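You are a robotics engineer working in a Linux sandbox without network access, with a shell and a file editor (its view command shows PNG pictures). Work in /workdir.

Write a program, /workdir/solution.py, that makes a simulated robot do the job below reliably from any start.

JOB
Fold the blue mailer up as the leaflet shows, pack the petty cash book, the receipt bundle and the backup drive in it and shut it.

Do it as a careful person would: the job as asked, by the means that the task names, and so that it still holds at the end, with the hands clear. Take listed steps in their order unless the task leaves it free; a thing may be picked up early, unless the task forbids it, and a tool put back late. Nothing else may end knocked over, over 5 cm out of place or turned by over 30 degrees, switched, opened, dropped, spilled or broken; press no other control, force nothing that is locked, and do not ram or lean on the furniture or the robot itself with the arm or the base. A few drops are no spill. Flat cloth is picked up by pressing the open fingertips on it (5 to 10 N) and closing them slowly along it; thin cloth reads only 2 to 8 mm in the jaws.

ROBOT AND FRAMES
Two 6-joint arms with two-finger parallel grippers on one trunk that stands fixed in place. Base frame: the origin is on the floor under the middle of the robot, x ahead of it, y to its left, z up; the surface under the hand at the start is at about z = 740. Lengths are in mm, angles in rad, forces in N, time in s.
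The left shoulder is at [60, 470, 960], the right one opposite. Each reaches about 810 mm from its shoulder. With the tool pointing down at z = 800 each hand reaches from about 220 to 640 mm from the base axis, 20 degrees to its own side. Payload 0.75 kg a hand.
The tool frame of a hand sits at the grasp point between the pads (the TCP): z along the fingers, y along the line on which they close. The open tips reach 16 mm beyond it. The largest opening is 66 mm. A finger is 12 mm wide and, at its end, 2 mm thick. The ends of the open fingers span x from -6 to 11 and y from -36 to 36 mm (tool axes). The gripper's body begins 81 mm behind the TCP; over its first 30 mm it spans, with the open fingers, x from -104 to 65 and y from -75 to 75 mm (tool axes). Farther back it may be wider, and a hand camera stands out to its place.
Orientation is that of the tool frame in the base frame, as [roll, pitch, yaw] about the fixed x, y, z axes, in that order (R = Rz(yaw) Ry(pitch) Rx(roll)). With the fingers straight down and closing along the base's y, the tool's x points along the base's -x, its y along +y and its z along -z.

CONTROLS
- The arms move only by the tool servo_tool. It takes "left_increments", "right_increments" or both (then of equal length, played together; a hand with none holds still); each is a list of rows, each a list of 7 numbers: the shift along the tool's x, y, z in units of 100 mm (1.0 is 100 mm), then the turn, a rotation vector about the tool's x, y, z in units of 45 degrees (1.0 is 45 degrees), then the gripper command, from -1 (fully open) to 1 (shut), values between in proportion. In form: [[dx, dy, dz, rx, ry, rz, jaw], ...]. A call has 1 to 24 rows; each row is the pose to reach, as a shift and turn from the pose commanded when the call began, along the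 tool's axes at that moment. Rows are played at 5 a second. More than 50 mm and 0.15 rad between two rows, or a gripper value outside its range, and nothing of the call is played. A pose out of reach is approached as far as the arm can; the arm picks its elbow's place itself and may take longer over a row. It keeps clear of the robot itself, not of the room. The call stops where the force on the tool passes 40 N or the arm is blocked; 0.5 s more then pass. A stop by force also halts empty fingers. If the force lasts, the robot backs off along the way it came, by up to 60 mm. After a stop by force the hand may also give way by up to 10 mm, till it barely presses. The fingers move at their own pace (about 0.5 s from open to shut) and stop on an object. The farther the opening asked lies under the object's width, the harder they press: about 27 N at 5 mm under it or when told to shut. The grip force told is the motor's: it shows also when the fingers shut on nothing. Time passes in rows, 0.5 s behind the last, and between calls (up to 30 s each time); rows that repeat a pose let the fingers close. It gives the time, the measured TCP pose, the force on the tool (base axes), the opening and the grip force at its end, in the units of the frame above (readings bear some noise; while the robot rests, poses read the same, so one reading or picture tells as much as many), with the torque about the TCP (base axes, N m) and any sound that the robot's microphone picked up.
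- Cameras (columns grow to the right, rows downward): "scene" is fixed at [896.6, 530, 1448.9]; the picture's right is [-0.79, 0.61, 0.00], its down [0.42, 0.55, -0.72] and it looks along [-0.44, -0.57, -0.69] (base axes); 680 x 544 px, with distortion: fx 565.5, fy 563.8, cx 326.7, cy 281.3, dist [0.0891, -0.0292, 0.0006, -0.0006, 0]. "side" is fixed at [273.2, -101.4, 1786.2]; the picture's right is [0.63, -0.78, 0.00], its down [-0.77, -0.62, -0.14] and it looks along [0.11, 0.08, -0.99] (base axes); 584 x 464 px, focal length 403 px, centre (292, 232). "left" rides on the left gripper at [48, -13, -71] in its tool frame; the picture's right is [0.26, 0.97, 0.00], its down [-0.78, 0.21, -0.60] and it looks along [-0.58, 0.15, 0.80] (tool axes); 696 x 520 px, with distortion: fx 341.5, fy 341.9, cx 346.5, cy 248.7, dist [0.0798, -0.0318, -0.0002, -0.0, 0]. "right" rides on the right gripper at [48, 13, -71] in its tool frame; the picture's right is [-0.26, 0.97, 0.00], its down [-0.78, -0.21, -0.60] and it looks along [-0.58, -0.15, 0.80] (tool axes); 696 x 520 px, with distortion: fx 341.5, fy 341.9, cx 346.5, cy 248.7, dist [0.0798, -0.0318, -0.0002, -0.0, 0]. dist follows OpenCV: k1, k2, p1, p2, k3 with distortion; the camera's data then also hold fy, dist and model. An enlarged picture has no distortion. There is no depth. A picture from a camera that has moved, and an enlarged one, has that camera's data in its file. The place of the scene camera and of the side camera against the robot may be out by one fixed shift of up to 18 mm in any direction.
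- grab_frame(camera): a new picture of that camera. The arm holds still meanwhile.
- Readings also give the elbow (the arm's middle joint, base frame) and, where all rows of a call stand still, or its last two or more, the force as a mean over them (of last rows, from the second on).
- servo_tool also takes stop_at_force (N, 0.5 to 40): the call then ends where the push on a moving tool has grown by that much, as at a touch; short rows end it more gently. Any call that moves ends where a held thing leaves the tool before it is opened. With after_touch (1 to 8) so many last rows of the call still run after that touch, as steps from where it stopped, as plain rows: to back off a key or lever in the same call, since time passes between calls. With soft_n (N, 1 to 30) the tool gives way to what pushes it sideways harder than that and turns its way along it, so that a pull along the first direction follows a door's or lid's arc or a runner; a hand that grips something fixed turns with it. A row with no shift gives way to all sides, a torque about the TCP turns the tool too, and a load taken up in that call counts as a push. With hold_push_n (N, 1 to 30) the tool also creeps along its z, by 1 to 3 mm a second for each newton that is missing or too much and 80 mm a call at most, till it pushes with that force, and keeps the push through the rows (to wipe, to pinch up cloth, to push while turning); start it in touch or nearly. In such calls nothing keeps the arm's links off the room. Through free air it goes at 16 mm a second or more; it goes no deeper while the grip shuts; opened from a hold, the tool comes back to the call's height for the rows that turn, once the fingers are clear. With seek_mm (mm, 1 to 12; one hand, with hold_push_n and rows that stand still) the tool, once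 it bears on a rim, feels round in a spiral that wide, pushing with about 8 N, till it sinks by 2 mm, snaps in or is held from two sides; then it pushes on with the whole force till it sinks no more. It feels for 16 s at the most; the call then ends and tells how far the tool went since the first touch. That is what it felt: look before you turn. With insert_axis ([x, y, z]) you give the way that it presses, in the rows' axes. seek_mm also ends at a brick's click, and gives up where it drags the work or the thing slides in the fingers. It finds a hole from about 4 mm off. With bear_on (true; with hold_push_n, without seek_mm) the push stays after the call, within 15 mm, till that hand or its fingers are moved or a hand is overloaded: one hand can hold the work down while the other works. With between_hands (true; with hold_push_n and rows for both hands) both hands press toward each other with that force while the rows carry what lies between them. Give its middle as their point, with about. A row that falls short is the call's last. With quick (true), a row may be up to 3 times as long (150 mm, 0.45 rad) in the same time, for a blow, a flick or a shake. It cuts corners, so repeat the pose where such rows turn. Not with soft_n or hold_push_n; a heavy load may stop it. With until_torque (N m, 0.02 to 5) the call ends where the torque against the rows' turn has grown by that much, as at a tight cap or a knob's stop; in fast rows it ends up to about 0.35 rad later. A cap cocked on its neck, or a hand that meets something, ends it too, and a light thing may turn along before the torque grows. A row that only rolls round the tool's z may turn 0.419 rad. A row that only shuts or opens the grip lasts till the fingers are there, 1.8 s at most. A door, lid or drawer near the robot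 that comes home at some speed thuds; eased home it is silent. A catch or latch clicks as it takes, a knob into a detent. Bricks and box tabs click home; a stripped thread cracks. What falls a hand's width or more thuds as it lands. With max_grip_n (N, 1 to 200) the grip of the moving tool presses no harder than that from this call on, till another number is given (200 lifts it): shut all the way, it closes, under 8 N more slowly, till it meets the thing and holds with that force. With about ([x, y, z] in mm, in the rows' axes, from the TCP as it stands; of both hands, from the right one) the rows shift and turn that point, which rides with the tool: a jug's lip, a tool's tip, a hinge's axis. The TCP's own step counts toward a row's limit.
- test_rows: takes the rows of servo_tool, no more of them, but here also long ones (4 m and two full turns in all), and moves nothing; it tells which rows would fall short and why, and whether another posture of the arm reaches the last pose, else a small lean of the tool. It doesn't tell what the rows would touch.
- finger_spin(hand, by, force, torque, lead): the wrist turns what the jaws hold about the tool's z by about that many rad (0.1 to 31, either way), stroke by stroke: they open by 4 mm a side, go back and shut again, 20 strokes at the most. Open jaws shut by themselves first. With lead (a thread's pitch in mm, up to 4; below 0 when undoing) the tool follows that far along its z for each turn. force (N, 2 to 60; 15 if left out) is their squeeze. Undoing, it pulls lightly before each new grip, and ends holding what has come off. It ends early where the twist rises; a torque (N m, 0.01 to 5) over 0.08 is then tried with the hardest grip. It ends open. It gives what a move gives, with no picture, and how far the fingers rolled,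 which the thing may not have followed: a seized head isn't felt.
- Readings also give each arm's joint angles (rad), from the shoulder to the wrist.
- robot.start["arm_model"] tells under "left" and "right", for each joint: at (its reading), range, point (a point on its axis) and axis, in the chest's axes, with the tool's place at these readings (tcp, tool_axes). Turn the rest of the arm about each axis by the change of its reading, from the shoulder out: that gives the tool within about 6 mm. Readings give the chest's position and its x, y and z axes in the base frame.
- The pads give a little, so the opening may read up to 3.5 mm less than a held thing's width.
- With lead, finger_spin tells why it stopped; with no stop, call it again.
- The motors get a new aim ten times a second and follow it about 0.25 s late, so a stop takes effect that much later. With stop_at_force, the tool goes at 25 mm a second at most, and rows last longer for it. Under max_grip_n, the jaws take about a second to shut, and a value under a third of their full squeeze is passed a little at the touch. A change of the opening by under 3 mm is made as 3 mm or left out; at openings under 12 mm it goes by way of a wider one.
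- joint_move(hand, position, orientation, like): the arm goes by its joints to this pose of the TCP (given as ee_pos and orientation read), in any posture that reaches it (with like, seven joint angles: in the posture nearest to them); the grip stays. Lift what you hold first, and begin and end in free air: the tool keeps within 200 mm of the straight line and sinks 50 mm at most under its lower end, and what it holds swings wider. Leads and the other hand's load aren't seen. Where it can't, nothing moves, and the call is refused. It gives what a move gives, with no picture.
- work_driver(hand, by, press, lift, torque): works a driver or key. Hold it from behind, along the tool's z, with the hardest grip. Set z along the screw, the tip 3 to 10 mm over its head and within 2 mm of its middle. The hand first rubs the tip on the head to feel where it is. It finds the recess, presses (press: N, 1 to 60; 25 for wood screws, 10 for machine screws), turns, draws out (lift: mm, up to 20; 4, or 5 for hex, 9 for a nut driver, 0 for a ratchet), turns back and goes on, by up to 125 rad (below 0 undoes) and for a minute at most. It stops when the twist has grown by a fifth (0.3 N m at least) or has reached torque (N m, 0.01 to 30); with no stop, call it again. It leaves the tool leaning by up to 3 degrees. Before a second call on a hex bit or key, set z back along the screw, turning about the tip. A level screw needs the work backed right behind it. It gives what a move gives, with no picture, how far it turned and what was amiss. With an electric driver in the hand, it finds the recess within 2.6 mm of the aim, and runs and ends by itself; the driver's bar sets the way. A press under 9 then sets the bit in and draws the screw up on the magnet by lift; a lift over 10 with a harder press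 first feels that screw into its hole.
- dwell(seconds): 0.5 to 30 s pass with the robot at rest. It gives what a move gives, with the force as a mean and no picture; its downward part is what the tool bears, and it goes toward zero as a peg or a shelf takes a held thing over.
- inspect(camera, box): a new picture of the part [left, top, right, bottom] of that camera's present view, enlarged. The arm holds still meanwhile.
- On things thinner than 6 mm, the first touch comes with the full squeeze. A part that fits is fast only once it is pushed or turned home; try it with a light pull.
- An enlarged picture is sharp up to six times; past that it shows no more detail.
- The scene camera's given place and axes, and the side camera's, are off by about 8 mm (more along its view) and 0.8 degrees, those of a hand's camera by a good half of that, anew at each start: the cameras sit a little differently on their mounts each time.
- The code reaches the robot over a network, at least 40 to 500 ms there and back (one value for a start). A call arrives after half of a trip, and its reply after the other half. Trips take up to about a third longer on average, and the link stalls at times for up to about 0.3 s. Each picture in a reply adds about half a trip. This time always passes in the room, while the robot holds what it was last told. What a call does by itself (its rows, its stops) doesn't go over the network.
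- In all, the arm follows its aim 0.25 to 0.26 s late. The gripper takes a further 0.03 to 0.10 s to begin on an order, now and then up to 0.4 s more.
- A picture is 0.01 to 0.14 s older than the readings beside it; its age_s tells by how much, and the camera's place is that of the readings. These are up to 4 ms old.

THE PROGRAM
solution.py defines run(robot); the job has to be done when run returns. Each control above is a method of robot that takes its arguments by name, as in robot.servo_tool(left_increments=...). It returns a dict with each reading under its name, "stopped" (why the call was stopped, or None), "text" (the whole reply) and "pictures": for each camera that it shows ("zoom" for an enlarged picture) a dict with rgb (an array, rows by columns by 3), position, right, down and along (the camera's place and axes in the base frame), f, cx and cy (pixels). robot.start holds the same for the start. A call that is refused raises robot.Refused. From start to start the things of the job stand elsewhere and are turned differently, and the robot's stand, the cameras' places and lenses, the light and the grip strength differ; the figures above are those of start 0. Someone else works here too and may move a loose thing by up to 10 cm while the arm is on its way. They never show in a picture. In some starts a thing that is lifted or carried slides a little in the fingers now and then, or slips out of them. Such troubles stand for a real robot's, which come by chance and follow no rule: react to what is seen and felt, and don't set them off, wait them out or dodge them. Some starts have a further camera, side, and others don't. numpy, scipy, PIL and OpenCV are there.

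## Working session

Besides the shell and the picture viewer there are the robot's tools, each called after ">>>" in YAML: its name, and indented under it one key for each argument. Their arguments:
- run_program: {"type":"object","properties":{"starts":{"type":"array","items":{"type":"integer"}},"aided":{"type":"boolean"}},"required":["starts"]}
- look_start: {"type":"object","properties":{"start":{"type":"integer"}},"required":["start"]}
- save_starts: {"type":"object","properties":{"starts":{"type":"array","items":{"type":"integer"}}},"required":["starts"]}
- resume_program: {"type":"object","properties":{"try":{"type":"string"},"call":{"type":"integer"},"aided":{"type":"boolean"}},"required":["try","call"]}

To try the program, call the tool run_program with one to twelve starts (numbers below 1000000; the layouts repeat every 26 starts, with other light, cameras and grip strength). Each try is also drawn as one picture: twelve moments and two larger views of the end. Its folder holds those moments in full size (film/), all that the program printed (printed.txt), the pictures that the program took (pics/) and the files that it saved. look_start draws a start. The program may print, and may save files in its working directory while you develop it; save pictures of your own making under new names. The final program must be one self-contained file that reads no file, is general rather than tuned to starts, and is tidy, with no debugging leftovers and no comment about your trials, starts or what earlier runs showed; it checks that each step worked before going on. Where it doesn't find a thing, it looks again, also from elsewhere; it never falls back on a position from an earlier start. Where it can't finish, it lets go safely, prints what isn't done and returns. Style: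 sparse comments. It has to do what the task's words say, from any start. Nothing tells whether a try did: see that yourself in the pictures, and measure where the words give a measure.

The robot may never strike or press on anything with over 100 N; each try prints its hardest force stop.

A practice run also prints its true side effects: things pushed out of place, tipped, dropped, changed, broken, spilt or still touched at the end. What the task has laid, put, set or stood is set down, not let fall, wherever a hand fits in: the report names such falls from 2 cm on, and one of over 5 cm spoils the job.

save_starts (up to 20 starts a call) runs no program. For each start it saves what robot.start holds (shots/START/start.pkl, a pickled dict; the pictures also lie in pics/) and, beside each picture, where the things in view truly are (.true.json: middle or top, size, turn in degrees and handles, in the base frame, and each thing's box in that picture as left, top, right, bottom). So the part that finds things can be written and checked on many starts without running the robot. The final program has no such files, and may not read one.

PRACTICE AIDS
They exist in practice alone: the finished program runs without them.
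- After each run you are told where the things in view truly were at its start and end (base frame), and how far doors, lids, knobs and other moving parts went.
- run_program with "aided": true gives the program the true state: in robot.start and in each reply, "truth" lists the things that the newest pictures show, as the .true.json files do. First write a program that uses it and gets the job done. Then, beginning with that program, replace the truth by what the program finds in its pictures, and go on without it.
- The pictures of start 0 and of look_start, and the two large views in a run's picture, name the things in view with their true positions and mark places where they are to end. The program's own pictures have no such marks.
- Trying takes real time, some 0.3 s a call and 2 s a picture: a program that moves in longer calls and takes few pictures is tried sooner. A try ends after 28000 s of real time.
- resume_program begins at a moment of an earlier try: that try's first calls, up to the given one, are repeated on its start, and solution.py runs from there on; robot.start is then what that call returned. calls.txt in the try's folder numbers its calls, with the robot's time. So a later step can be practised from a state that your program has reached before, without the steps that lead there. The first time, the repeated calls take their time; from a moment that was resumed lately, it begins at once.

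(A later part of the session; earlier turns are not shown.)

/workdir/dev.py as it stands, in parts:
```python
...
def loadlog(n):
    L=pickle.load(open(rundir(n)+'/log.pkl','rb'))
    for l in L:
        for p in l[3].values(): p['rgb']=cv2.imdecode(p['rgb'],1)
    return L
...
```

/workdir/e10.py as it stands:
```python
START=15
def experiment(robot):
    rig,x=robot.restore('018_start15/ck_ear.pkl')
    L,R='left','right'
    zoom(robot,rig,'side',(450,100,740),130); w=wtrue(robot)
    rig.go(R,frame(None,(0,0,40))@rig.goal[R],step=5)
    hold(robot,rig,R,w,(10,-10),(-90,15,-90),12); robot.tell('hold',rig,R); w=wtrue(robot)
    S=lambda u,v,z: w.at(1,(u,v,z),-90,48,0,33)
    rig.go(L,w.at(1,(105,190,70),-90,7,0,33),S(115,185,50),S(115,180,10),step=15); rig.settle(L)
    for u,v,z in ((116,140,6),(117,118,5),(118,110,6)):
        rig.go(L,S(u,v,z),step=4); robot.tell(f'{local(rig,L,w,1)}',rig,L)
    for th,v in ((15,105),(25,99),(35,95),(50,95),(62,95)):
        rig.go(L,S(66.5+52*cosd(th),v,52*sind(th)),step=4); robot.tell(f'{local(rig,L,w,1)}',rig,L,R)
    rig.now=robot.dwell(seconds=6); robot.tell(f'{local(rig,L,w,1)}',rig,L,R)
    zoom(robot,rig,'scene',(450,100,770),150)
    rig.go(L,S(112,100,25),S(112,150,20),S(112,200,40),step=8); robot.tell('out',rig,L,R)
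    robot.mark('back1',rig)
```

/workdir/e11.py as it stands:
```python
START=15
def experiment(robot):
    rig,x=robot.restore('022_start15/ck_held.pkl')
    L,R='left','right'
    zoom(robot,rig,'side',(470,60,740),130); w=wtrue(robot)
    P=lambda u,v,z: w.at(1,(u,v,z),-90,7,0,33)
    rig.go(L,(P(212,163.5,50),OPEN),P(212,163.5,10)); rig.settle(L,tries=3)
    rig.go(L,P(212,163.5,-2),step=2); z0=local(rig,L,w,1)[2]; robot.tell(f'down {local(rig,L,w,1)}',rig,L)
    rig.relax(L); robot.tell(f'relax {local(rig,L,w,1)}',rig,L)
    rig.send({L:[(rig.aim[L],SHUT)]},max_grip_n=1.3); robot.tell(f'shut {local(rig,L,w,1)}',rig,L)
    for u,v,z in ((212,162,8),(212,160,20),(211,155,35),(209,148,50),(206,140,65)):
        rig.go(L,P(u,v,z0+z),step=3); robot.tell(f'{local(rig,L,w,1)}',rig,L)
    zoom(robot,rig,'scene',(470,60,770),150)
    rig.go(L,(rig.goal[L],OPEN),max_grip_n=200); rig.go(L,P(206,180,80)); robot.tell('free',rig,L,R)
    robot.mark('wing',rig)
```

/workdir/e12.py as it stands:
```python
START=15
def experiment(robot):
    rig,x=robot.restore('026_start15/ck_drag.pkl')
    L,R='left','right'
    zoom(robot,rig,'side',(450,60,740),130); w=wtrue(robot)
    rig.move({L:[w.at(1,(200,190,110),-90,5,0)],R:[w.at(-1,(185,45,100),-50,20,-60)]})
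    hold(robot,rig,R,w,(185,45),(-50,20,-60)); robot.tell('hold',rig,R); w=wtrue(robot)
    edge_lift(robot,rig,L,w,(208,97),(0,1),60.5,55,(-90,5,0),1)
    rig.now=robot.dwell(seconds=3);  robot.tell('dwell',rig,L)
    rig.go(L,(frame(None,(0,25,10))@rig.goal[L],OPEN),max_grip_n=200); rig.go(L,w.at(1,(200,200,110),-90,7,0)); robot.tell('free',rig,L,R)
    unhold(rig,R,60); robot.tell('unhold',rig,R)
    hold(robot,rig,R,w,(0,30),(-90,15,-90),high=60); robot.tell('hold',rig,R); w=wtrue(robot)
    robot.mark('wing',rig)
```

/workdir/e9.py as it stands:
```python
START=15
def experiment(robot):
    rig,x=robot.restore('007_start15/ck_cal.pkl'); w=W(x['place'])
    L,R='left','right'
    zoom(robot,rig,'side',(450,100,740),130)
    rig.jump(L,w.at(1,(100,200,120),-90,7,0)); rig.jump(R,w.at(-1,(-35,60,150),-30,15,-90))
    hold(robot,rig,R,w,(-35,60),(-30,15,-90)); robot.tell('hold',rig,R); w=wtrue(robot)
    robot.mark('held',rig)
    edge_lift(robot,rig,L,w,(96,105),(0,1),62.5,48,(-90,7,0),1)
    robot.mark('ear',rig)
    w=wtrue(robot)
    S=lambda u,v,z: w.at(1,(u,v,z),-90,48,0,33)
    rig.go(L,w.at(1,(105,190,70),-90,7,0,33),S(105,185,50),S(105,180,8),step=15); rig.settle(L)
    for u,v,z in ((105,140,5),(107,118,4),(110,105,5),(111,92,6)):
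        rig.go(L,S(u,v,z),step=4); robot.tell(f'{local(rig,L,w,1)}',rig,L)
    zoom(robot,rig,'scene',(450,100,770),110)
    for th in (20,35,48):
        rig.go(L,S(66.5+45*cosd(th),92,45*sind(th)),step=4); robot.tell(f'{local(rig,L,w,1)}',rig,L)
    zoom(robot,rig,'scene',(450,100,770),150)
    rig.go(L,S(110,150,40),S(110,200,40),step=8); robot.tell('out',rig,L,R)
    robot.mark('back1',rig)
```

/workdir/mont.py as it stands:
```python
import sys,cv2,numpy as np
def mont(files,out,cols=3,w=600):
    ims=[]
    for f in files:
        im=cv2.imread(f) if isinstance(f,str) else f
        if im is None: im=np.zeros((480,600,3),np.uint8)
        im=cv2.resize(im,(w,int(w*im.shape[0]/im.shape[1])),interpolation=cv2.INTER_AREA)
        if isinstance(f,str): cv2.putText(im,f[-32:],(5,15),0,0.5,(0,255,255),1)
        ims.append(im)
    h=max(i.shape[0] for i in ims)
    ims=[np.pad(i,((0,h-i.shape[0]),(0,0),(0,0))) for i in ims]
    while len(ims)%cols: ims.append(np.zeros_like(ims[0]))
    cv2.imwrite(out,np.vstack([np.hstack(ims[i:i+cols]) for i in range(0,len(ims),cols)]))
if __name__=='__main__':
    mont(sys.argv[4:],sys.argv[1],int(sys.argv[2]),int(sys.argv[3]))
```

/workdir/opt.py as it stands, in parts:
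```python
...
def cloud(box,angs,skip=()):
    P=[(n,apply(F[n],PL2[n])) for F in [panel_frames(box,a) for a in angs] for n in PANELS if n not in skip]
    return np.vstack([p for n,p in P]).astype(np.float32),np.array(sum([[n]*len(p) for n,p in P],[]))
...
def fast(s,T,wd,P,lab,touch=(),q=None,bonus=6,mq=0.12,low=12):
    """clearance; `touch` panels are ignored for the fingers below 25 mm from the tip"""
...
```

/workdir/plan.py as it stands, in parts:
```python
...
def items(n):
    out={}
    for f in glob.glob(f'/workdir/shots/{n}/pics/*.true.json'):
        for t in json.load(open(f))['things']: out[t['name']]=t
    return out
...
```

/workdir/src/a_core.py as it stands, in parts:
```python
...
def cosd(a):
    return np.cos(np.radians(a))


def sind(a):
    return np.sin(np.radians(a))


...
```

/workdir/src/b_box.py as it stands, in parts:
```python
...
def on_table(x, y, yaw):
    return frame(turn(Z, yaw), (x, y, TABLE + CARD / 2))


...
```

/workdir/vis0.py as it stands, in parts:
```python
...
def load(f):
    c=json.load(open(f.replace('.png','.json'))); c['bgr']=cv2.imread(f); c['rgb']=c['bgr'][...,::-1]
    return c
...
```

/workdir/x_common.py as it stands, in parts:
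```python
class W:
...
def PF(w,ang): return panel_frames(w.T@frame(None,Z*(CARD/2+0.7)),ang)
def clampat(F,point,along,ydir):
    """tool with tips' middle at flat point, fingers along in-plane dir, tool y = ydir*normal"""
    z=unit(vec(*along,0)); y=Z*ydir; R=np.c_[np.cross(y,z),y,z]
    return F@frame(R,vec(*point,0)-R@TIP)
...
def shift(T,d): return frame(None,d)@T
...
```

```bash
cd /workdir; cat c2.py; echo -----; cat c3.py; echo ----; cat runs/029_start15/printed.txt; cat runs/027_start15/printed.txt | tail -30; cat lg.py
```

```text
from chk import *
w=W((398,2,0)); box=on_table(398,2,0)
T=lean(1,w,(-141.2,38,0),33,5,15,90); edge=apply(w.T,(-135.2,38,2)); out=-w.T[:3,0]; ax=np.cross(out,Z)
G=lambda a: shift(about(T,edge,ax,0.4*a),out*68.7*(cosd(a)-1)+Z*68.7*sind(a))
H=w.at(-1,(25,28,1),-90,22,100)
for a in (0,35): check(a,box,{'back':52,'front':a},{1:(G(a),40),-1:(H,0)},10); print(G(a)[:3,2])
print(scan(1,[w.at(1,(10,140,110),-90,12,-75),w.at(1,(-60,170,130),-90,15,0),shift(T,Z*45)]))
print(scan(-1,[w.at(-1,(10,140,110),-90,12,-75),shift(H,Z*110),H,w.at(-1,(-10,170,130),-90,25,-10),w.at(-1,(-20,160,90),-90,40,-120),w.at(-1,(-12,55,110),-90,10,-180)]))
A,Bq=w.at(-1,(10,140,110),-90,12,-75),shift(H,Z*110)
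for t in (0,.25,.5,.75,1): check(t,box,{'back':52},{-1:(blend(A,Bq,t),0)},20); print(np.degrees(solve_arm(-1,blend(A,Bq,t))))
A,Bq=w.at(-1,(-20,160,110),-90,40,-120),w.at(-1,(-12,55,110),-90,10,-180)
for t in (0,.25,.5,.75,1): check(t,box,{'back':90,'front':90},{-1:(blend(A,Bq,t),0)},20)
B=lambda th,v=84,r=76: w.at(1,(66.5+r*cosd(th)+6*sind(th),v,r*sind(th)-6*cosd(th)+2),-100,65,-100)
check('rod',box,{'back':153,'front':90},{1:(B(158),0)},12)
-----
import os; os.environ['OPENBLAS_NUM_THREADS']='1'
from opt import *
w=W((399,0,0)); box=on_table(399,0,0)
k=int(sys.argv[1]); nm='earBL' if k>0 else 'earFL'
def E(ph,r=52,z=25,off=6): return vec(k*(66.5-r*sind(ph)+off*cosd(ph)),105+r*cosd(ph)+off*sind(ph),z)
S=[(E(ph),0,cloud(box,[{'back':b,'front':89,'wingL':wg,nm:ph,'earFL' if k>0 else 'x':int(sys.argv[2])} for b,wg in((87,0),(91,20))],skip=('floor','outerL','topL','innerL','innerR','topR','outerR')),(nm,),vec(k*cosd(ph),sind(ph),0)) for ph in (-8,15,35,55,80,105,125,143)]
dp(1,w,S,range(-130,-39,10),(36,42,48,54,60),range(-225,120,15))
----
t124.0 a0 tip[208.  157.2   2.4] edge-tip[ 0.3 -1.2] w39.2 g1.4 miss[ 0.5  4.6 -0.3] F[ 1.7  1.6 -1.9]
t126.6 a0 tip[207.4 156.9   1.5] edge-tip[ 0.6 -0.5] w35.0 g8.2 miss[1.6 5.4 0.7] F[ 5.7 -0.5  2.5]
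t129.9 a2 tip[206.1 156.4   3.3] edge-tip[ 1.1 -0.7] w29.0 g1.9 miss[ 0.1  8.  -5.1] F[ 0.7  3.7 -3.5]
t131.2 a7 tip[206.7 155.8   9.3] edge-tip[ 1.3 -0.6] w29.2 g2.4 miss[ 0.7  8.5 -6.4] F[ 1.1  3.9 -5.1]
t132.5 a15 tip[207.2 153.2  17.2] edge-tip[ 2.6 -0.6] w29.2 g2.5 miss[ 1.1  9.2 -6.6] F[ 1.1  3.5 -4.9]
t134.0 a27 tip[207.4 148.5  29. ] edge-tip[2.9 0. ] w29.2 g2.2 miss[ 1.2  8.9 -4.4] F[-0.6  4.8 -4. ]
t136.5 a10 tip[205.8 121.1  43.6] edge-tip[ 35.8 -32.5] w4.8 g0.0 miss[ 1.  -0.4  0.8] F[ 0.3 -0.7 -2.4]
t138.2 a10 tip[205.9 111.3  52.3] edge-tip[ 45.5 -41.1] w0.0 g15.1 miss[ 0.9 -0.3  1.8] F[-8.5  5.3  0.9]
t139.7 a10 tip[204.5 102.3  58.6] edge-tip[ 54.6 -47.5] w0.0 g14.7 miss[-0.6 -0.8  2. ] F[-9.1  7.   0.7]
hold box[319.0, 15.0, 742.0] 6.0 t0  |r miss[-0.6  1.7  2.8] F[ 8  8 15] w0
down [210.  163.5   1.2] box[319.0, 15.0, 742.0] 6.0 t0  |l miss[2.  0.2 3.1] F[-8  5  5] w66
shut [212.3 153.    2. ] box[320.0, 16.0, 742.0] 5.0 t0  |l miss[ 1.5  7.6 -0.8] F[1 4 0] w30
lifted [208.2 102.5  55.4] box[321.0, 17.0, 742.0] 5.0 t0 wingL=24 |l miss[0.1 0.4 1.2] F[-9  6  1] w0
dwell box[321.0, 17.0, 742.0] 5.0 t0 wingL=24 |l miss[ 0.3 -0.1  1.1] F[-6  4  0] w0
free box[321.0, 17.0, 742.0] 5.0 t0 wingL=24 |l miss[ 0.4  0.1 -4.3] F[ 8 -4 -1] w66 |r miss[ 0.1 -0.6  3. ] F[ 4  2 16] w0
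unhold box[321.0, 17.0, 742.0] 5.0 t0 wingL=24 |r miss[-0.1 -2.4 -1.7] F[-2 -2 -4] w0
hold box[321.0, 17.0, 741.0] 4.0 t0 wingL=24 |r miss[-1.4  0.4  3. ] F[ 2  1 21] w0
MARK wing call 79
from dev import *
n=sys.argv[1]; h=sys.argv[2]; a,b=int(sys.argv[3]),int(sys.argv[4]); f=float(sys.argv[5]) if len(sys.argv)>5 else 0
err=pickle.load(open('runs/007_start15/ck_cal.pkl','rb'))[1]['error'][h]
np.set_printoptions(precision=1)
for i,l in list(enumerate(loadlog(n)))[a:b]:
    r=l[2]
    if h+'_ee_pos' not in r: continue
    q,_=readq(r,h); T=links(SIDE[h],q+np.radians(err[:6]))[-1]; w=r[h+'_gripper_width']
    print(i,l[0][:5],r['time'],'tip',apply(T,TIP+Y*f*w/2),'w',w,'g',r[h+'_finger_force'],'F',np.array(r[h+'_force']),[(t['name'][12:],t['now']) for t in r.get('truth',[]) if 'now' in t and abs(t['now'])>0.5 and 'back wall' not in t['name']],{k:v for k,v in l[1].items() if 'incr' not in k})
```

```bash
cd /workdir; cat > c4.py <<'E'
import os; os.environ['OPENBLAS_NUM_THREADS']='1'
from opt import *
import itertools
def G(w,wall,th,om,r,d,beta,yd):
    k=1 if wall=='back' else -1; ear='earBL' if k>0 else 'earFL'
    return clampat(PF(w,{wall:th,ear:om})[ear],(k*(66.5+r),105+d),(-k*sind(beta),-cosd(beta)),yd)
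wall=sys.argv[1]; x=float(sys.argv[2]); end=float(sys.argv[3]); yd=int(sys.argv[4])
w=W((x,0,0)); box=on_table(x,0,0); ear='earBL' if wall=='back' else 'earFL'
R=[]
for r,beta,om0,om1 in itertools.product((30,38,46),(0,8,16,24,32),(40,50),(10,25,40,55)):
    best=(99,''); q=None
    for t in (-1,0,0.5,1):
        th=end*max(t,0); om=om0+(om1-om0)*max(t,0)
        P,lab=cloud(box,[{'back':50,wall:th,ear:om}],skip=(ear,))
        T=G(w,wall,th,om,r,42,beta,yd)
        if t<0: T=shift(T,(0,30,0))
        d,nm,q=fast(1,T,40 if t<=0 else 2,P,lab,q=q); best=min(best,(round(d),nm+f'@{t}'))
        if d<-50: break
    R.append((best,r,beta,om0,om1))
R.sort(reverse=True)
for r in R[:10]: print(r)
print(G(w,wall,0,40,40,42,0,yd)[:3,0])
E
(python3 c4.py front 390 65 -1; python3 c4.py front 405 70 -1) & (python3 c4.py back 330 90 1; python3 c4.py back 330 80 1) > tmp/o2; wait; cat tmp/o2
python3 - <<'E'
import pickle,numpy as np
for n in range(20):
    st=pickle.load(open(f'/workdir/shots/{n}/start.pkl','rb'))
    print(n,{c:(np.round(p['position']).astype(int).tolist(),round(p['f'])) for c,p in st['pictures'].items() if c in('scene','side')},st['chest position'] if 'chest position' in st else '')
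E
```

```text
((13, 'd405-earBL@1'), 38, 16, 50, 55)
((9, 'd405-innerL@1'), 30, 16, 50, 55)
((9, 'd405-innerL@1'), 30, 16, 40, 55)
((8, 'BEAM@-1'), 46, 16, 50, 55)
((8, 'BEAM@-1'), 46, 16, 50, 40)
((6, 'd405-earBL@1'), 46, 8, 50, 55)
((6, 'd405-earBL@1'), 46, 8, 40, 55)
((5, 'BEAM@-1'), 38, 16, 40, 55)
((3, 'd405-innerL@1'), 38, 16, 50, 40)
((3, 'd405-innerL@1'), 38, 16, 40, 40)
[-1.  0.  0.]
((12, 'd405-innerL@1'), 46, 16, 50, 55)
((12, 'd405-innerL@1'), 46, 16, 40, 55)
((6, 'd405-innerL@1'), 38, 16, 50, 55)
((6, 'd405-innerL@1'), 38, 16, 40, 55)
((3, 'd405-innerL@1'), 46, 16, 50, 40)
((3, 'd405-innerL@1'), 46, 16, 40, 40)
((2, 'TABLE@1'), 30, 16, 50, 55)
((2, 'TABLE@1'), 30, 16, 40, 55)
((-2, 'TABLE@1'), 38, 16, 50, 40)
((-2, 'TABLE@1'), 38, 16, 40, 40)
[-1.  0.  0.]
((10, 'TABLE@1'), 46, 32, 40, 25)
((10, 'TABLE@1'), 46, 32, 40, 10)
((2, 'TABLE@1'), 38, 32, 40, 25)
((2, 'TABLE@1'), 38, 32, 40, 10)
((-6, 'TABLE@1'), 30, 32, 40, 25)
((-6, 'TABLE@1'), 30, 32, 40, 10)
((-10, 'TABLE@1'), 46, 24, 40, 25)
((-10, 'TABLE@1'), 46, 24, 40, 10)
((-18, 'TABLE@1'), 38, 24, 40, 25)
((-18, 'TABLE@1'), 38, 24, 40, 10)
[1. 0. 0.]
((12, 'TABLE@-1'), 46, 32, 40, 40)
((12, 'TABLE@-1'), 46, 32, 40, 25)
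((12, 'TABLE@-1'), 46, 32, 40, 10)
((12, 'TABLE@-1'), 38, 32, 40, 40)
((12, 'TABLE@-1'), 38, 32, 40, 25)
((9, 'd405-innerL@1'), 30, 32, 40, 40)
((6, 'd405-innerL@1'), 46, 24, 40, 40)
((5, 'TABLE@1'), 30, 32, 40, 25)
((4, 'TABLE@1'), 38, 32, 40, 10)
((0, 'TABLE@1'), 46, 24, 40, 25)
[1. 0. 0.]
0 {'scene': ([897, 530, 1449], 566), 'side': ([273, -101, 1786], 403)} [0.0, -0.1, 960.0]
1 {'scene': ([345, -754, 1388], 572), 'side': ([237, -259, 1769], 507)} [-0.0, 0.1, 960.0]
2 {'scene': ([1009, -493, 1442], 514), 'side': ([272, -324, 1812], 473)} [-0.0, -0.1, 960.0]
3 {'scene': ([359, -833, 1340], 592), 'side': ([224, 34, 1782], 427)} [0.1, -0.3, 959.8]
4 {'scene': ([141, 674, 1459], 653), 'side': ([204, -202, 1826], 554)} [0.0, -0.1, 959.9]
5 {'scene': ([238, 1056, 1487], 743), 'side': ([289, -302, 1701], 462)} [-0.2, -0.2, 960.0]
6 {'scene': ([784, -504, 1555], 568), 'side': ([137, -473, 2063], 637)} [-0.2, -0.2, 960.1]
7 {'scene': ([350, -805, 1380], 574), 'side': ([293, -216, 1814], 498)} [-0.1, -0.1, 959.8]
8 {'scene': ([276, -786, 1403], 566), 'side': ([43, -361, 2059], 637)} [-0.1, -0.2, 960.0]
9 {'scene': ([923, -246, 1645], 481), 'side': ([284, -395, 1773], 492)} [-0.1, 0.3, 960.0]
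10 {'scene': ([24, 295, 1648], 616), 'side': ([28, -314, 2113], 637)} [-0.0, -0.1, 960.0]
11 {'scene': ([-335, -774, 2221], 743), 'side': ([243, -68, 1812], 360)} [-0.0, 0.1, 960.0]
12 {'scene': ([262, -832, 1439], 647), 'side': ([93, -243, 1792], 500)} [0.0, -0.1, 960.2]
13 {'scene': ([1113, -321, 1433], 554), 'side': ([61, -34, 1769], 476)} [-0.0, -0.0, 960.0]
14 {'scene': ([211, -572, 1679], 573), 'side': ([-42, 46, 2127], 637)} [-0.0, 0.1, 960.1]
15 {'scene': ([362, -778, 1449], 582), 'side': ([319, -285, 1806], 504)} [-0.1, -0.0, 960.0]
16 {'scene': ([278, 641, 1388], 658), 'side': ([280, -364, 1803], 487)} [0.1, -0.2, 959.9]
17 {'scene': ([45, -464, 1660], 590), 'side': ([272, -231, 2165], 637)} [0.0, -0.1, 960.2]
18 {'scene': ([-237, -866, 2151], 743), 'side': ([320, -164, 1798], 510)} [0.0, -0.0, 960.0]
19 {'scene': ([252, -718, 1375], 621), 'side': ([159, -90, 1783], 531)} [0.0, 0.0, 960.0]
```

```bash
cd /workdir; cat locals.json | head -c 1500; echo; grep -n "hold(" e11.py e12.py e10.py e9.py | head; grep -n "drag(" e*.py | head; python3 - <<'E'
from dev import *
L=loadlog(33)
for i in (1,19,42): print([t['name'][12:] for t in L[i][2]['truth']])
print(L[20][2]['truth'][3]); print(L[18][2]['text']); print(L[1][3]['zoom']['rgb'].shape,{k:v for k,v in L[1][3]['zoom'].items() if k!='rgb'},L[1][1]); print(L[18][2].keys())
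E
```

```text
{":centre": [0.0, 0.0], "left back ear:centre": [99.80747678404214, 134.8840914670807], "left back ear:pivot": [101.86643508131141, 104.79356283649825], "left back ear:h": [95.73229442748774, 159.169599670771], "left outer wall:centre": [-0.10326243454751988, 142.93089931656425], "left outer wall:pivot": [0.07794031102236736, 108.16413735517382], "left wall top:centre": [0.03340932373601797, 180.78699347737378], "left wall top:pivot": [0.007437814671990127, 177.16085044421092], "left inner wall:centre": [0.053645160381842534, 218.07556562492755], "left inner wall:pivot": [0.035211259588088475, 184.04844378880816], "left inner wall:h": [0.04320565029119691, 244.17986214518106], "back wall:centre": [101.18499221208869, -0.028858234095422198], "back wall:pivot": [66.49832455584524, -0.11593218342327608], "left lid wing:centre": [201.5358121210654, 122.8819582081872], "left lid wing:pivot": [198.87648986525883, 96.86907222716872], "left lid wing:h": [215.35006183625933, 148.73291524514704], "left front ear:centre": [-99.75884756459827, 134.94120762374567], "left front ear:pivot": [-101.56203743419753, 104.84218757461234], "left front ear:h": [-95.48128915293803, 159.3393385744925], "lid:centre": [200.33202739589657, -0.2200113788843111], "lid:pivot": [135.27630533068037, -0.18024709867549665], "front wall:centre": [-100.80174551202948, -0.2200113788843111], "front wall:pivot": [-66.53157273244182, -0.2059359398221638], "right front ear:centre": [-99.62460373762485, -134.995549026
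e12.py:7:    hold(robot,rig,R,w,(185,45),(-50,20,-60)); robot.tell('hold',rig,R); w=wtrue(robot)
e12.py:11:    unhold(rig,R,60); robot.tell('unhold',rig,R)
e12.py:12:    hold(robot,rig,R,w,(0,30),(-90,15,-90),high=60); robot.tell('hold',rig,R); w=wtrue(robot)
e10.py:7:    hold(robot,rig,R,w,(10,-10),(-90,15,-90),12); robot.tell('hold',rig,R); w=wtrue(robot)
e9.py:7:    hold(robot,rig,R,w,(-35,60),(-30,15,-90)); robot.tell('hold',rig,R); w=wtrue(robot)
e14.py:18:    drag(robot,rig,pl(robot),(403,0,0),(10,140),att=(-90,12,-75)); w=wtrue(robot)
e15.py:21:    drag(robot,rig,pl(robot),(403,0,0),(10,140),att=(-90,12,-75)); w=wtrue(robot)
['', 'ook', 'le', '', 'front wall', 'back wall', 'right outer wall', 'left lid wing', 'right front ear', 'right back ear', 'right wall top', 'left back ear', 'left outer wall', 'right inner wall', 'left front ear', 'lid']
['', 'ook', 'inside', 'le', '', 'left lid wing', 'left back ear', 'front wall', 'right outer wall', 'right front ear', 'left outer wall', 'back wall', 'left wall top', 'right back ear', 'right wall top', 'left inner wall']
['', 'ook', 'inside', 'le', '', 'right wall top', 'right outer wall', 'left back ear', 'right inner wall', 'left lid wing', 'right back ear', 'left outer wall', 'right lid wing', 'right front ear', 'left wall top', 'back wall']
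{'name': 'receipt bundle', 'centre': [517.0, -294.0, 748.0], 'size': [56.0, 115.0, 15.0], 'yaw': -155.0, 'tilt': 0, 'foot_top_z': [740.0, 755.0]}
time: 173.7
left_ee_pos: [331.6, 169.7, 850.4]
left_orientation: [-2.094, -1.136, -2.391]
left_force: [2.8, 0.2, 5.4]
left_moment: [-0.14, 0.04, 0.01]
left_gripper_width: 1.8
left_finger_force: 33.5
left_joint angles: [0.471, 0.529, 0.0, 2.466, 2.279, 1.262, -0.267]
left_elbow: [241.1, 377.9, 1189.1]
right_ee_pos: [282.2, -45.7, 761.9]
right_orientation: [-2.932, 0.192, -1.553]
right_force: [3.1, 5.3, 21.8]
right_moment: [-0.2, -0.1, 0.05]
right_gripper_width: 0.0
right_finger_force: 25.8
right_joint angles: [1.131, 0.611, 0.0, 1.773, -0.218, 0.506, -0.26]
right_elbow: [153.9, -269.8, 1171.9]
left joints allow a turn about the tool's z of: [2.793, -3.316]
chest position: [-0.3, 0.2, 960.0]
chest axes: [[1.0, 0.0, 0.0002], [0.0, 1.0, -0.0002], [-0.0002, 0.0002, 1.0]]
(464, 584, 3) {'position': array([ 318.8, -285.1, 1805.6]), 'right': array([ 0.83, -0.56,  0.  ]), 'down': array([-0.52, -0.77, -0.37]), 'along': array([ 0.21,  0.31, -0.93]), 'f': 2017.9, 'cx': 432.0, 'cy': 120.0, 'age_s': 0.028} {'camera': 'side', 'box': [184, 202, 330, 318]}
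dict_keys(['stopped', 'text', 'time', 'left_ee_pos', 'left_orientation', 'left_force', 'left_moment', 'left_gripper_width', 'left_finger_force', 'left_joint angles', 'left_elbow', 'right_ee_pos', 'right_orientation', 'right_force', 'right_moment', 'right_gripper_width', 'right_finger_force', 'right_joint angles', 'right_elbow', "left joints allow a turn about the tool's z of", 'chest position', 'chest axes', 'truth'])
```

```bash
cd /workdir; cat > sim2d.py <<'E'
import numpy as np, cv2
from scipy.optimize import minimize
R2=lambda a:np.array([[np.cos(a),-np.sin(a)],[np.sin(a),np.cos(a)]])
def ccw(P):
    P=np.array(P,float); return P if cv2.contourArea(P.astype(np.float32),True)>0 else P[::-1]
def depth(poly,P):
    e=np.roll(poly,-1,0)-poly; n=np.c_[e[:,1],-e[:,0]]; n/=np.linalg.norm(n,axis=1)[:,None]
    d=P@n.T-(n*poly).sum(1); i=d.argmax(1); return -d[np.arange(len(P)),i],n[i]
class Chain:
    def __init__(s,origin,a0,lengths,k,q,mu,hi=None,static=()):
        s.o,s.a0,s.L,s.k,s.mu=np.array(origin,float),np.radians(a0),lengths,np.array(k)*1000.,mu
        s.q=np.radians(q); s.rest=s.q.copy(); s.hi=np.radians(hi if hi is not None else [999]*len(q)); s.static=[ccw(p) for p in static]; s.F=np.zeros(2)
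    def rects(s,q):
        p,a,out=s.o,s.a0,[]
        for L,x in zip(s.L,q):
            a=a+x; R=R2(a); out.append(np.array([[0,-1.4],[L,-1.4],[L,1.4],[0,1.4]])@R.T+p); p=p+R[:,0]*L
        return out
    def contacts(s,q,polys):
        C=[]
        for i,r in enumerate(s.rects(q)):
            for j,P in enumerate(polys):
                d,n=depth(P,r)
                C+=[(i,j,r[m],n[m],d[m]) for m in np.flatnonzero(d>-1.0)]
                d,n=depth(r,P)
                C+=[(i,j,P[m],-n[m],d[m]) for m in np.flatnonzero(d>-1.0)]
        return C
    def jac(s,q,i,p):
        J=np.zeros((2,len(q)))
        for m,r in enumerate(s.rects(q)[:i+1]):
            d=p-(r[0]+r[3])/2; J[:,m]=(-d[1],d[0])
        return J
    def step(s,old,new,dt):
        old,new=old+s.static,new+s.static; C=s.contacts(s.q,old); rows=[]
        for i,j,p,n,d in C:
            A=np.linalg.lstsq(np.c_[old[j],np.ones(len(old[j]))],new[j],rcond=None)[0]; v=np.r_[p,1]@A-p
            J=s.jac(s.q,i,p); t=np.array([-n[1],n[0]]); rows.append((d+n@v,-n@J,-t@v,t@J,s.mu if j<len(old)-len(s.static) else 0.4,n,t,j))
        x=np.zeros(len(s.q)); K=15.
        if rows: d0,Jn,t0,Jt,mu=[np.array([r[k] for r in rows]) for k in range(5)]
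        else: d0=t0=mu=np.zeros(0); Jn=Jt=np.zeros((0,len(x)))
        N=K*np.maximum(np.array([c[4] for c in C]),0) if C else d0; damp=s.k*0.03/dt
        for it in range(6):
            def f(x):
                e=s.q+x-s.rest; d=np.maximum(d0+Jn@x,0); t=t0+Jt@x; r=np.sqrt(t*t+1e-4); h=np.maximum(s.q+x-s.hi,0)
                return (0.5*(s.k*e*e+damp*x*x+5e4*h*h).sum()+0.5*K*d@d+(mu*N*r).sum(), s.k*e+damp*x+5e4*h+K*d@Jn+(mu*N*t/r)@Jt)
            x=minimize(f,x,jac=True,method='BFGS',options={'gtol':1e-2,'maxiter':40}).x; N=0.5*N+0.5*K*np.maximum(d0+Jn@x,0)
        x=x*min(1,0.03/(np.abs(x).max()+1e-9)); s.q=s.q+x; s.N=N.sum()
        th=np.radians(11); up=np.minimum(0.6*s.q,s.q-th*0.9); dn=s.q+th
        s.rest+=dt/2.5*(np.maximum(up-s.rest,0)-np.maximum(s.rest-dn,0))
def hand(tip,axis,gap,kind='y'):
    """tip = inner corner of the finger on the right of `axis`... both fingers and the rail"""
    z=np.array([np.cos(np.radians(axis)),np.sin(np.radians(axis))]); y=np.array([-z[1],z[0]]); c=np.array(tip)-y*gap/2
    T=lambda P:ccw([c+y*a+z*b for a,b in P]); g=gap/2
    if kind=='x': return [T([(-5.3,0),(5.3,0),(30,-60),(25,-91),(-25,-91),(-30,-60)])]
    F=[(g,0),(g+2,0),(g+20,-36),(g+22,-60),(g+22,-91),(g+3.5,-91),(g+2.5,-36)]
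    return [T(F),T([(-a,b) for a,b in F]),T([(-75,-92),(75,-92),(75,-113),(-75,-113)])]
def play(ch,way,make,x0,speed=20,name='tmp/m.png',log=True):
    ims=[]; way=np.array(way,float)
    for a,b in zip(way,way[1:]):
        n=int(max(np.abs(b-a).max()*1.3/0.5,8)); dt=0.5/speed
        for i in range(n): ch.step(make(a+(b-a)*i/n),make(a+(b-a)*(i+1)/n),dt)
        if log: print(b,np.degrees(ch.q).round(),'rest',np.degrees(ch.rest).round(),'N',round(ch.N,1))
        im=np.full((200,260,3),255,np.uint8); D=lambda P:np.c_[P[:,0]-x0,195-P[:,1]].round().astype(np.int32)
        for P in make(b)+ch.static: cv2.fillPoly(im,[D(P)],(90,90,90))
        for P in ch.rects(ch.q): cv2.fillPoly(im,[D(P)],(200,80,0))
        ims.append(im)
    while len(ims)%6: ims.append(im*0)
    cv2.imwrite(name,np.vstack([np.hstack(ims[i:i+6]) for i in range(0,len(ims),6)]))
E
cat > s1.py <<'E'
from sim2d import *
import sys
g=float(sys.argv[1]); mu=float(sys.argv[2])
ch=Chain((108.3,1.4),0,[69,6.9,67.3],[.23]*3,[0,g/2,g/2],mu,hi=[90.5,92,92],static=[[(0,0),(400,0),(400,-30),(0,-30)]])
make=lambda p:hand(p[:2],-90-p[2],p[3])
ez=3+67*np.sin(np.radians(g)); ev=184+67*np.cos(np.radians(g))
way=[(ev+14,ez-15,50,0),(ev,ez-15,50,0),(222,40,50,0),(198,62,50,0),(180,62,50,0),(172,40,50,0),(160,30,50,0),(140,40,50,0),(124,50,48,0),(112,52,45,0),
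 (112,52,45,50),(112,52,30,54),(112,50,12,52),(111,42,0,44),(111,32,0,32),(110,26,0,18),(110,26,0,9)]
play(ch,way,make,40,name=sys.argv[3])
E
time (python3 s1.py 28 0.8 tmp/m.png & python3 s1.py 18 1.1 tmp/a.png > tmp/o2; wait; cat tmp/o2)
```

```text
[243.15748872  19.45459471  50.           0.        ] [ 0. 14. 14.] rest [ 0. 14. 14.] N 0.0
[222.  40.  50.   0.] [ 5. 22. 21.] rest [ 0. 14. 14.] N 0.7
[198.  62.  50.   0.] [14. 28. 27.] rest [ 1. 15. 14.] N 1.2
[180.  62.  50.   0.] [12. 42. 40.] rest [ 1. 17. 17.] N 2.2
[172.  40.  50.   0.] [-0. 55. 54.] rest [ 1. 23. 22.] N 5.7
[160.  30.  50.   0.] [-0. 66. 69.] rest [ 1. 26. 26.] N 11.4
[140.  40.  50.   0.] [17. 79. 68.] rest [ 2. 34. 32.] N 4.2
[124.  50.  48.   0.] [27. 76. 67.] rest [ 5. 38. 35.] N 2.9
[112.  52.  45.   0.] [31. 76. 67.] rest [ 9. 40. 36.] N 2.3
[112.  52.  45.  50.] [29. 75. 68.] rest [15. 44. 39.] N 2.1
[112.  52.  30.  54.] [29. 75. 67.] rest [16. 44. 40.] N 2.0
[112.  50.  12.  52.] [28. 75. 68.] rest [16. 45. 40.] N 2.0
[111.  42.   0.  44.] [27. 80. 72.] rest [16. 45. 41.] N 2.2
[111.  32.   0.  32.] [26. 85. 76.] rest [16. 46. 42.] N 2.5
[110.  26.   0.  18.] [23. 88. 79.] rest [16. 48. 43.] N 2.4
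[110.  26.   0.   9.] [22. 88. 79.] rest [16. 49. 44.] N 2.4
[247.72078659   8.70413862  50.           0.        ] [0. 9. 9.] rest [0. 9. 9.] N 0.0
[222.  40.  50.   0.] [ 2. 24. 25.] rest [ 0. 10. 11.] N 1.3
[198.  62.  50.   0.] [13. 30. 29.] rest [ 0. 13. 13.] N 1.4
[180.  62.  50.   0.] [10. 43. 41.] rest [ 0. 16. 16.] N 2.3
[172.  40.  50.   0.] [-0. 53. 56.] rest [ 0. 22. 22.] N 7.1
[160.  30.  50.   0.] [-0. 63. 71.] rest [ 0. 26. 26.] N 13.5
[140.  40.  50.   0.] [22. 82. 69.] rest [ 2. 34. 32.] N 4.8
[124.  50.  48.   0.] [35. 78. 67.] rest [ 7. 39. 35.] N 3.3
[112.  52.  45.   0.] [40. 77. 66.] rest [11. 41. 36.] N 2.6
[112.  52.  45.  50.] [38. 77. 66.] rest [20. 45. 39.] N 2.3
[112.  52.  30.  54.] [37. 76. 66.] rest [21. 45. 39.] N 2.3
[112.  50.  12.  52.] [37. 77. 67.] rest [21. 45. 40.] N 2.3
[111.  42.   0.  44.] [37. 82. 71.] rest [22. 46. 40.] N 2.6
[111.  32.   0.  32.] [34. 88. 75.] rest [22. 47. 41.] N 2.7
[110.  26.   0.  18.] [30. 90. 78.] rest [22. 49. 43.] N 2.5
[110.  26.   0.   9.] [29. 90. 78.] rest [22. 50. 43.] N 2.5
real	0m4.091s
user	0m7.943s
sys	0m0.076s
```

```bash
cd /workdir; cat > s1.py <<'E'
from sim2d import *
import sys
a,g,mu=map(float,sys.argv[1:4]); e=np.array([float(sys.argv[5]),float(sys.argv[6])])
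ch=Chain((108.3,1.4),0,[69,6.9,67.3],[.23]*3,[a,g/2,g/2],mu,hi=[90.5,92,92],static=[[(0,0),(400,0),(400,-30),(0,-30)]])
make=lambda p:hand(p[:2]+e,-90-p[2],p[3])
P=lambda a,r=50,o=4:(108.3+r*np.cos(np.radians(a))+o*np.sin(np.radians(a)),1.4+r*np.sin(np.radians(a))-o*np.cos(np.radians(a)))
way=[(P(a)[0]+30,P(a)[1],50,0),(*P(a),50,0),(*P(70),50,0),(112,52,48,0),
 (112,52,48,62),(112,52,30,58),(112,52,12,54),(112,46,0,48),(112,36,0,36),(111,28,0,22),(110,26,0,9)]
play(ch,way,make,40,name=sys.argv[4])
E
time (python3 s1.py 52 28 0.8 tmp/m.png 0 0 & python3 s1.py 45 35 1.1 tmp/a.png 2 2 > tmp/o2; wait; cat tmp/o2); python3 mont.py tmp/b.png 1 1560 tmp/m.png tmp/a.png
```

```text
[142.23511678  38.33789178  50.           0.        ] [55. 14. 14.] rest [52. 14. 14.] N 0.3
[129.15977765  47.01655047  50.           0.        ] [69. 14. 14.] rest [52. 14. 14.] N 1.4
[112.  52.  48.   0.] [89. 14. 14.] rest [52. 14. 14.] N 2.8
[112.  52.  48.  62.] [87. 14. 14.] rest [53. 14. 14.] N 2.7
[112.  52.  30.  58.] [87. 25. 24.] rest [53. 15. 14.] N 1.7
[112.  52.  12.  54.] [88. 36. 33.] rest [53. 16. 15.] N 1.1
[112.  46.   0.  48.] [87. 45. 43.] rest [53. 18. 17.] N 4.2
[112.  36.   0.  36.] [86. 51. 50.] rest [53. 21. 20.] N 8.5
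[111.  28.   0.  22.] [86. 60. 62.] rest [53. 25. 24.] N 19.3
[110.  26.   0.   9.] [87. 66. 85.] rest [53. 29. 30.] N 49.6
[146.48376618  33.92691193  50.           0.        ] [50. 17. 17.] rest [45. 18. 18.] N 0.5
[129.15977765  47.01655047  50.           0.        ] [68. 18. 18.] rest [45. 18. 18.] N 1.7
[112.  52.  48.   0.] [87. 17. 17.] rest [46. 18. 18.] N 3.0
[112.  52.  48.  62.] [85. 18. 18.] rest [51. 18. 18.] N 2.6
[112.  52.  30.  58.] [85. 26. 25.] rest [51. 18. 18.] N 2.2
[112.  52.  12.  54.] [86. 36. 34.] rest [51. 18. 18.] N 0.9
[112.  46.   0.  48.] [85. 45. 44.] rest [51. 20. 20.] N 4.7
[112.  36.   0.  36.] [84. 49. 50.] rest [51. 22. 22.] N 8.5
[111.  28.   0.  22.] [85. 57. 63.] rest [51. 25. 25.] N 18.0
[110.  26.   0.   9.] [85. 56. 91.] rest [51. 28. 31.] N 47.8
real	0m3.207s
user	0m6.122s
sys	0m0.113s
```

View /workdir/tmp/b.png

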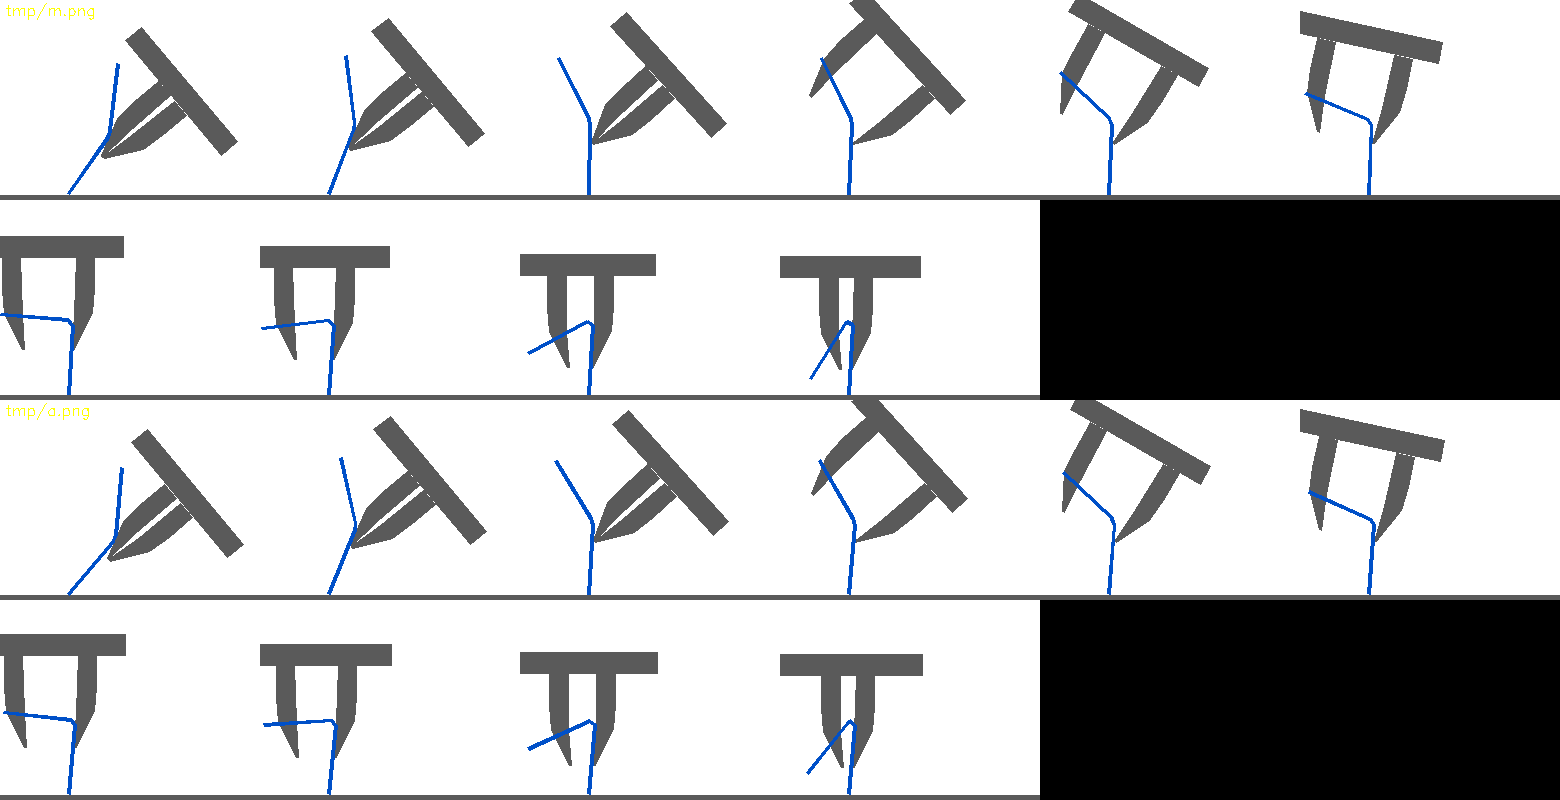

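```bash
cd /workdir; cat > s1.py <<'E'
from sim2d import *
import sys
def make0(e):
    def make(p):
        t=np.radians(p[2]); lower=p[:2]+e+p[3]*np.array([np.cos(t),-np.sin(t)])
        return hand(lower,-90-p[2],p[3])
    return make
def trial(g,mu,e,way,name,log):
    ch=Chain((108.3,1.4),0,[69,6.9,67.3],[.23]*3,[0,g/2,g/2],mu,hi=[90.5,92,92],static=[[(0,0),(400,0),(400,-30),(0,-30)]])
    ez=3+67*np.sin(np.radians(g)); ev=184+67*np.cos(np.radians(g)); z=max(ez-15,4)
    W=[(ev+16,z,50,0),(ev,z,50,0)]+way
    cross=[]; st=ch.step
    def step(*a):
        st(*a); r=ch.rects(ch.q)[2]; tip=(r[1]+r[2])/2
        if tip[0]<106.4 and not cross: cross.append(round(tip[1]))
    ch.step=step
    play(ch,W,make0(np.array(e,float)),40,name=name,log=log); print(g,mu,e,np.degrees(ch.q).round(),'cross z',cross)
way=[(222,40,50,0),(198,66,50,0),(170,88,48,0),(140,101,44,20),(112,104,38,52),(88,100,34,62),(68,86,24,56),(58,68,12,56),(60,52,4,52),(70,38,0,42),(86,29,0,25),(100,26,0,10)]
trial(28,0.8,(0,0),way,'tmp/m.png',True)
for g,mu,e in((18,1.1,(3,3)),(18,0.6,(-3,-3)),(35,0.5,(3,-3)),(35,1.1,(-3,3))): trial(g,mu,e,way,'tmp/a.png',False)
E
time python3 s1.py
```

```text
[243.15748872  19.45459471  50.           0.        ] [ 0. 14. 14.] rest [ 0. 14. 14.] N 0.0
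[222.  40.  50.   0.] [ 5. 22. 21.] rest [ 0. 14. 14.] N 0.7
[198.  66.  50.   0.] [17. 27. 26.] rest [ 1. 14. 14.] N 1.0
[170.  88.  48.   0.] [33. 31. 29.] rest [ 8. 16. 16.] N 1.2
[140. 101.  44.  20.] [49. 33. 30.] rest [17. 18. 17.] N 1.1
[112. 104.  38.  52.] [63. 36. 32.] rest [27. 20. 18.] N 1.2
[ 88. 100.  34.  62.] [74. 39. 34.] rest [33. 21. 19.] N 1.3
[68. 86. 24. 56.] [83. 46. 40.] rest [39. 23. 20.] N 1.7
[58. 68. 12. 56.] [89. 54. 47.] rest [44. 26. 23.] N 2.1
[60. 52.  4. 52.] [90. 64. 55.] rest [47. 29. 25.] N 2.5
[70. 38.  0. 42.] [86. 74. 64.] rest [49. 33. 29.] N 3.6
[86. 29.  0. 25.] [87. 80. 80.] rest [50. 37. 34.] N 11.9
[100.  26.   0.  10.] [87. 87. 91.] rest [51. 42. 40.] N 16.5
28 0.8 (0, 0) [87. 87. 91.] cross z [121]
18 1.1 (3, 3) [20. 66. 65.] cross z []
18 0.6 (-3, -3) [90. 88. 88.] cross z [127]
35 0.5 (3, -3) [84. 90. 91.] cross z [117]
35 1.1 (-3, 3) [90. 83. 92.] cross z [121]
real	0m19.099s
user	0m18.974s
sys	0m0.103s
```

View /workdir/tmp/m.png

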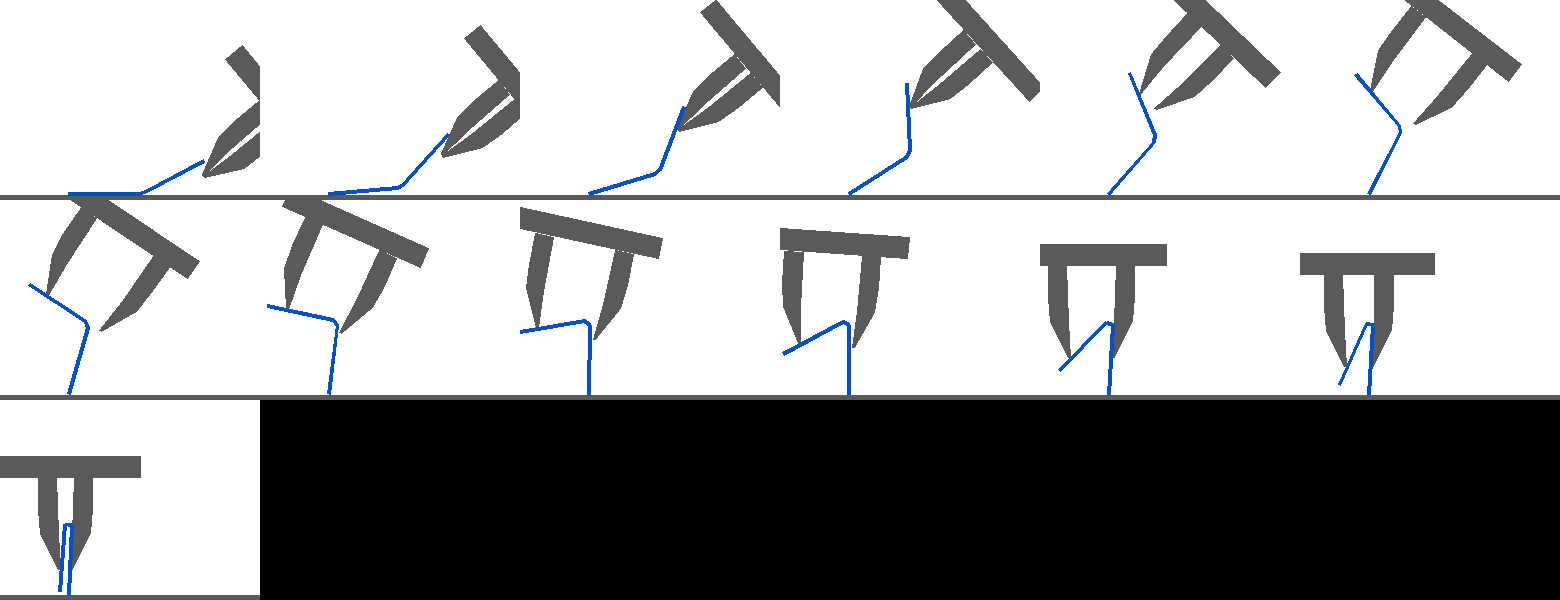

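```bash
cd /workdir; cat > s2.py <<'E'
from sim2d import *
import sys
def trial(lam,tau,mu,e,way,name,log,k=(.35,.33)):
    ch=Chain((66.5,70.1),90,[130.2,61.5],k,[lam,tau],mu,static=[[(-67.9,0),(-65.1,0),(-65.1,70.1),(-67.9,70.1)]],hi=[90,125])
    make=lambda p:hand(p[:2]+e,-90+p[2],0,'x')
    def P(l,t,r,o):
        a,b=np.radians([90+l,90+l+t]); return (66.5+130.2*np.cos(a)+r*np.cos(b)+o*np.sin(b),70.1+130.2*np.sin(a)+r*np.sin(b)-o*np.cos(b))
    W=[(*P(lam,tau,34,20),15)]+[(*P(l,t,r,4),a) for l,t,r,a in way if t>tau or l>lam+8 and t==0]+[(-85,90,50)]
    play(ch,W,make,-170,name=name,log=log); r=ch.rects(ch.q)[1]; print(lam,tau,mu,e,np.degrees(ch.q).round(),'tip',((r[1]+r[2])/2).round())
way=[(65,0,34,15),(78,12,34,20),(84,30,34,28),(82,55,34,38),(76,78,34,46),(68,94,33,50),(61,104,32,52),(60,114,32,52),(66,114,31,52),(72,110,30,52)]
trial(53,0,0.8,(0,0),way,'tmp/m.png',True)
for a in((53,0,1.1,(3,3)),(45,0,0.6,(-3,-3)),(58,0,0.5,(3,-3)),(50,0,1.1,(-3,3)),(53,50,0.7,(-3,-3))): trial(*a,way,'tmp/a.png',False)
E
time python3 s2.py
```

```text
[-80.62526558 143.11914973  15.        ] [65.  3.] rest [53.  0.] N 0.4
[-94.85481762 101.17010214  20.        ] [79.  6.] rest [53.  0.] N 0.9
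[-95.67424291  73.53474188  28.        ] [88.  8.] rest [53.  0.] N 1.3
[-88.5462616   66.08230533  38.        ] [89. 23.] rest [53.  1.] N 8.1
[-78.33229874  72.79271782  46.        ] [89. 15.] rest [53.  3.] N 6.0
[-68.22112474  88.7249814   50.        ] [84.  5.] rest [53.  3.] N 1.5
[-59.52139862 103.3478623   52.        ] [78.  3.] rest [53.  3.] N 1.2
[-53.57950598 103.7934132   52.        ] [77.  3.] rest [53.  3.] N 1.2
[-56.44361859  92.05711093  52.        ] [83.  3.] rest [53.  3.] N 1.4
[-60.27813683  80.21268987  52.        ] [88.  3.] rest [53.  3.] N 1.8
[-85.  90.  50.] [83.  8.] rest [53.  3.] N 1.1
53 0 0.8 (0, 0) [83.  8.] tip [-124.   84.]
53 0 1.1 (3, 3) [83.  6.] tip [-124.   89.]
45 0 0.6 (-3, -3) [84. 11.] tip [-124.   79.]
58 0 0.5 (3, -3) [84. 11.] tip [-124.   78.]
50 0 1.1 (-3, 3) [83.  6.] tip [-124.   88.]
53 50 0.7 (-3, -3) [ 68. 103.] tip [-64.  58.]
real	0m11.090s
user	0m11.005s
sys	0m0.097s
```

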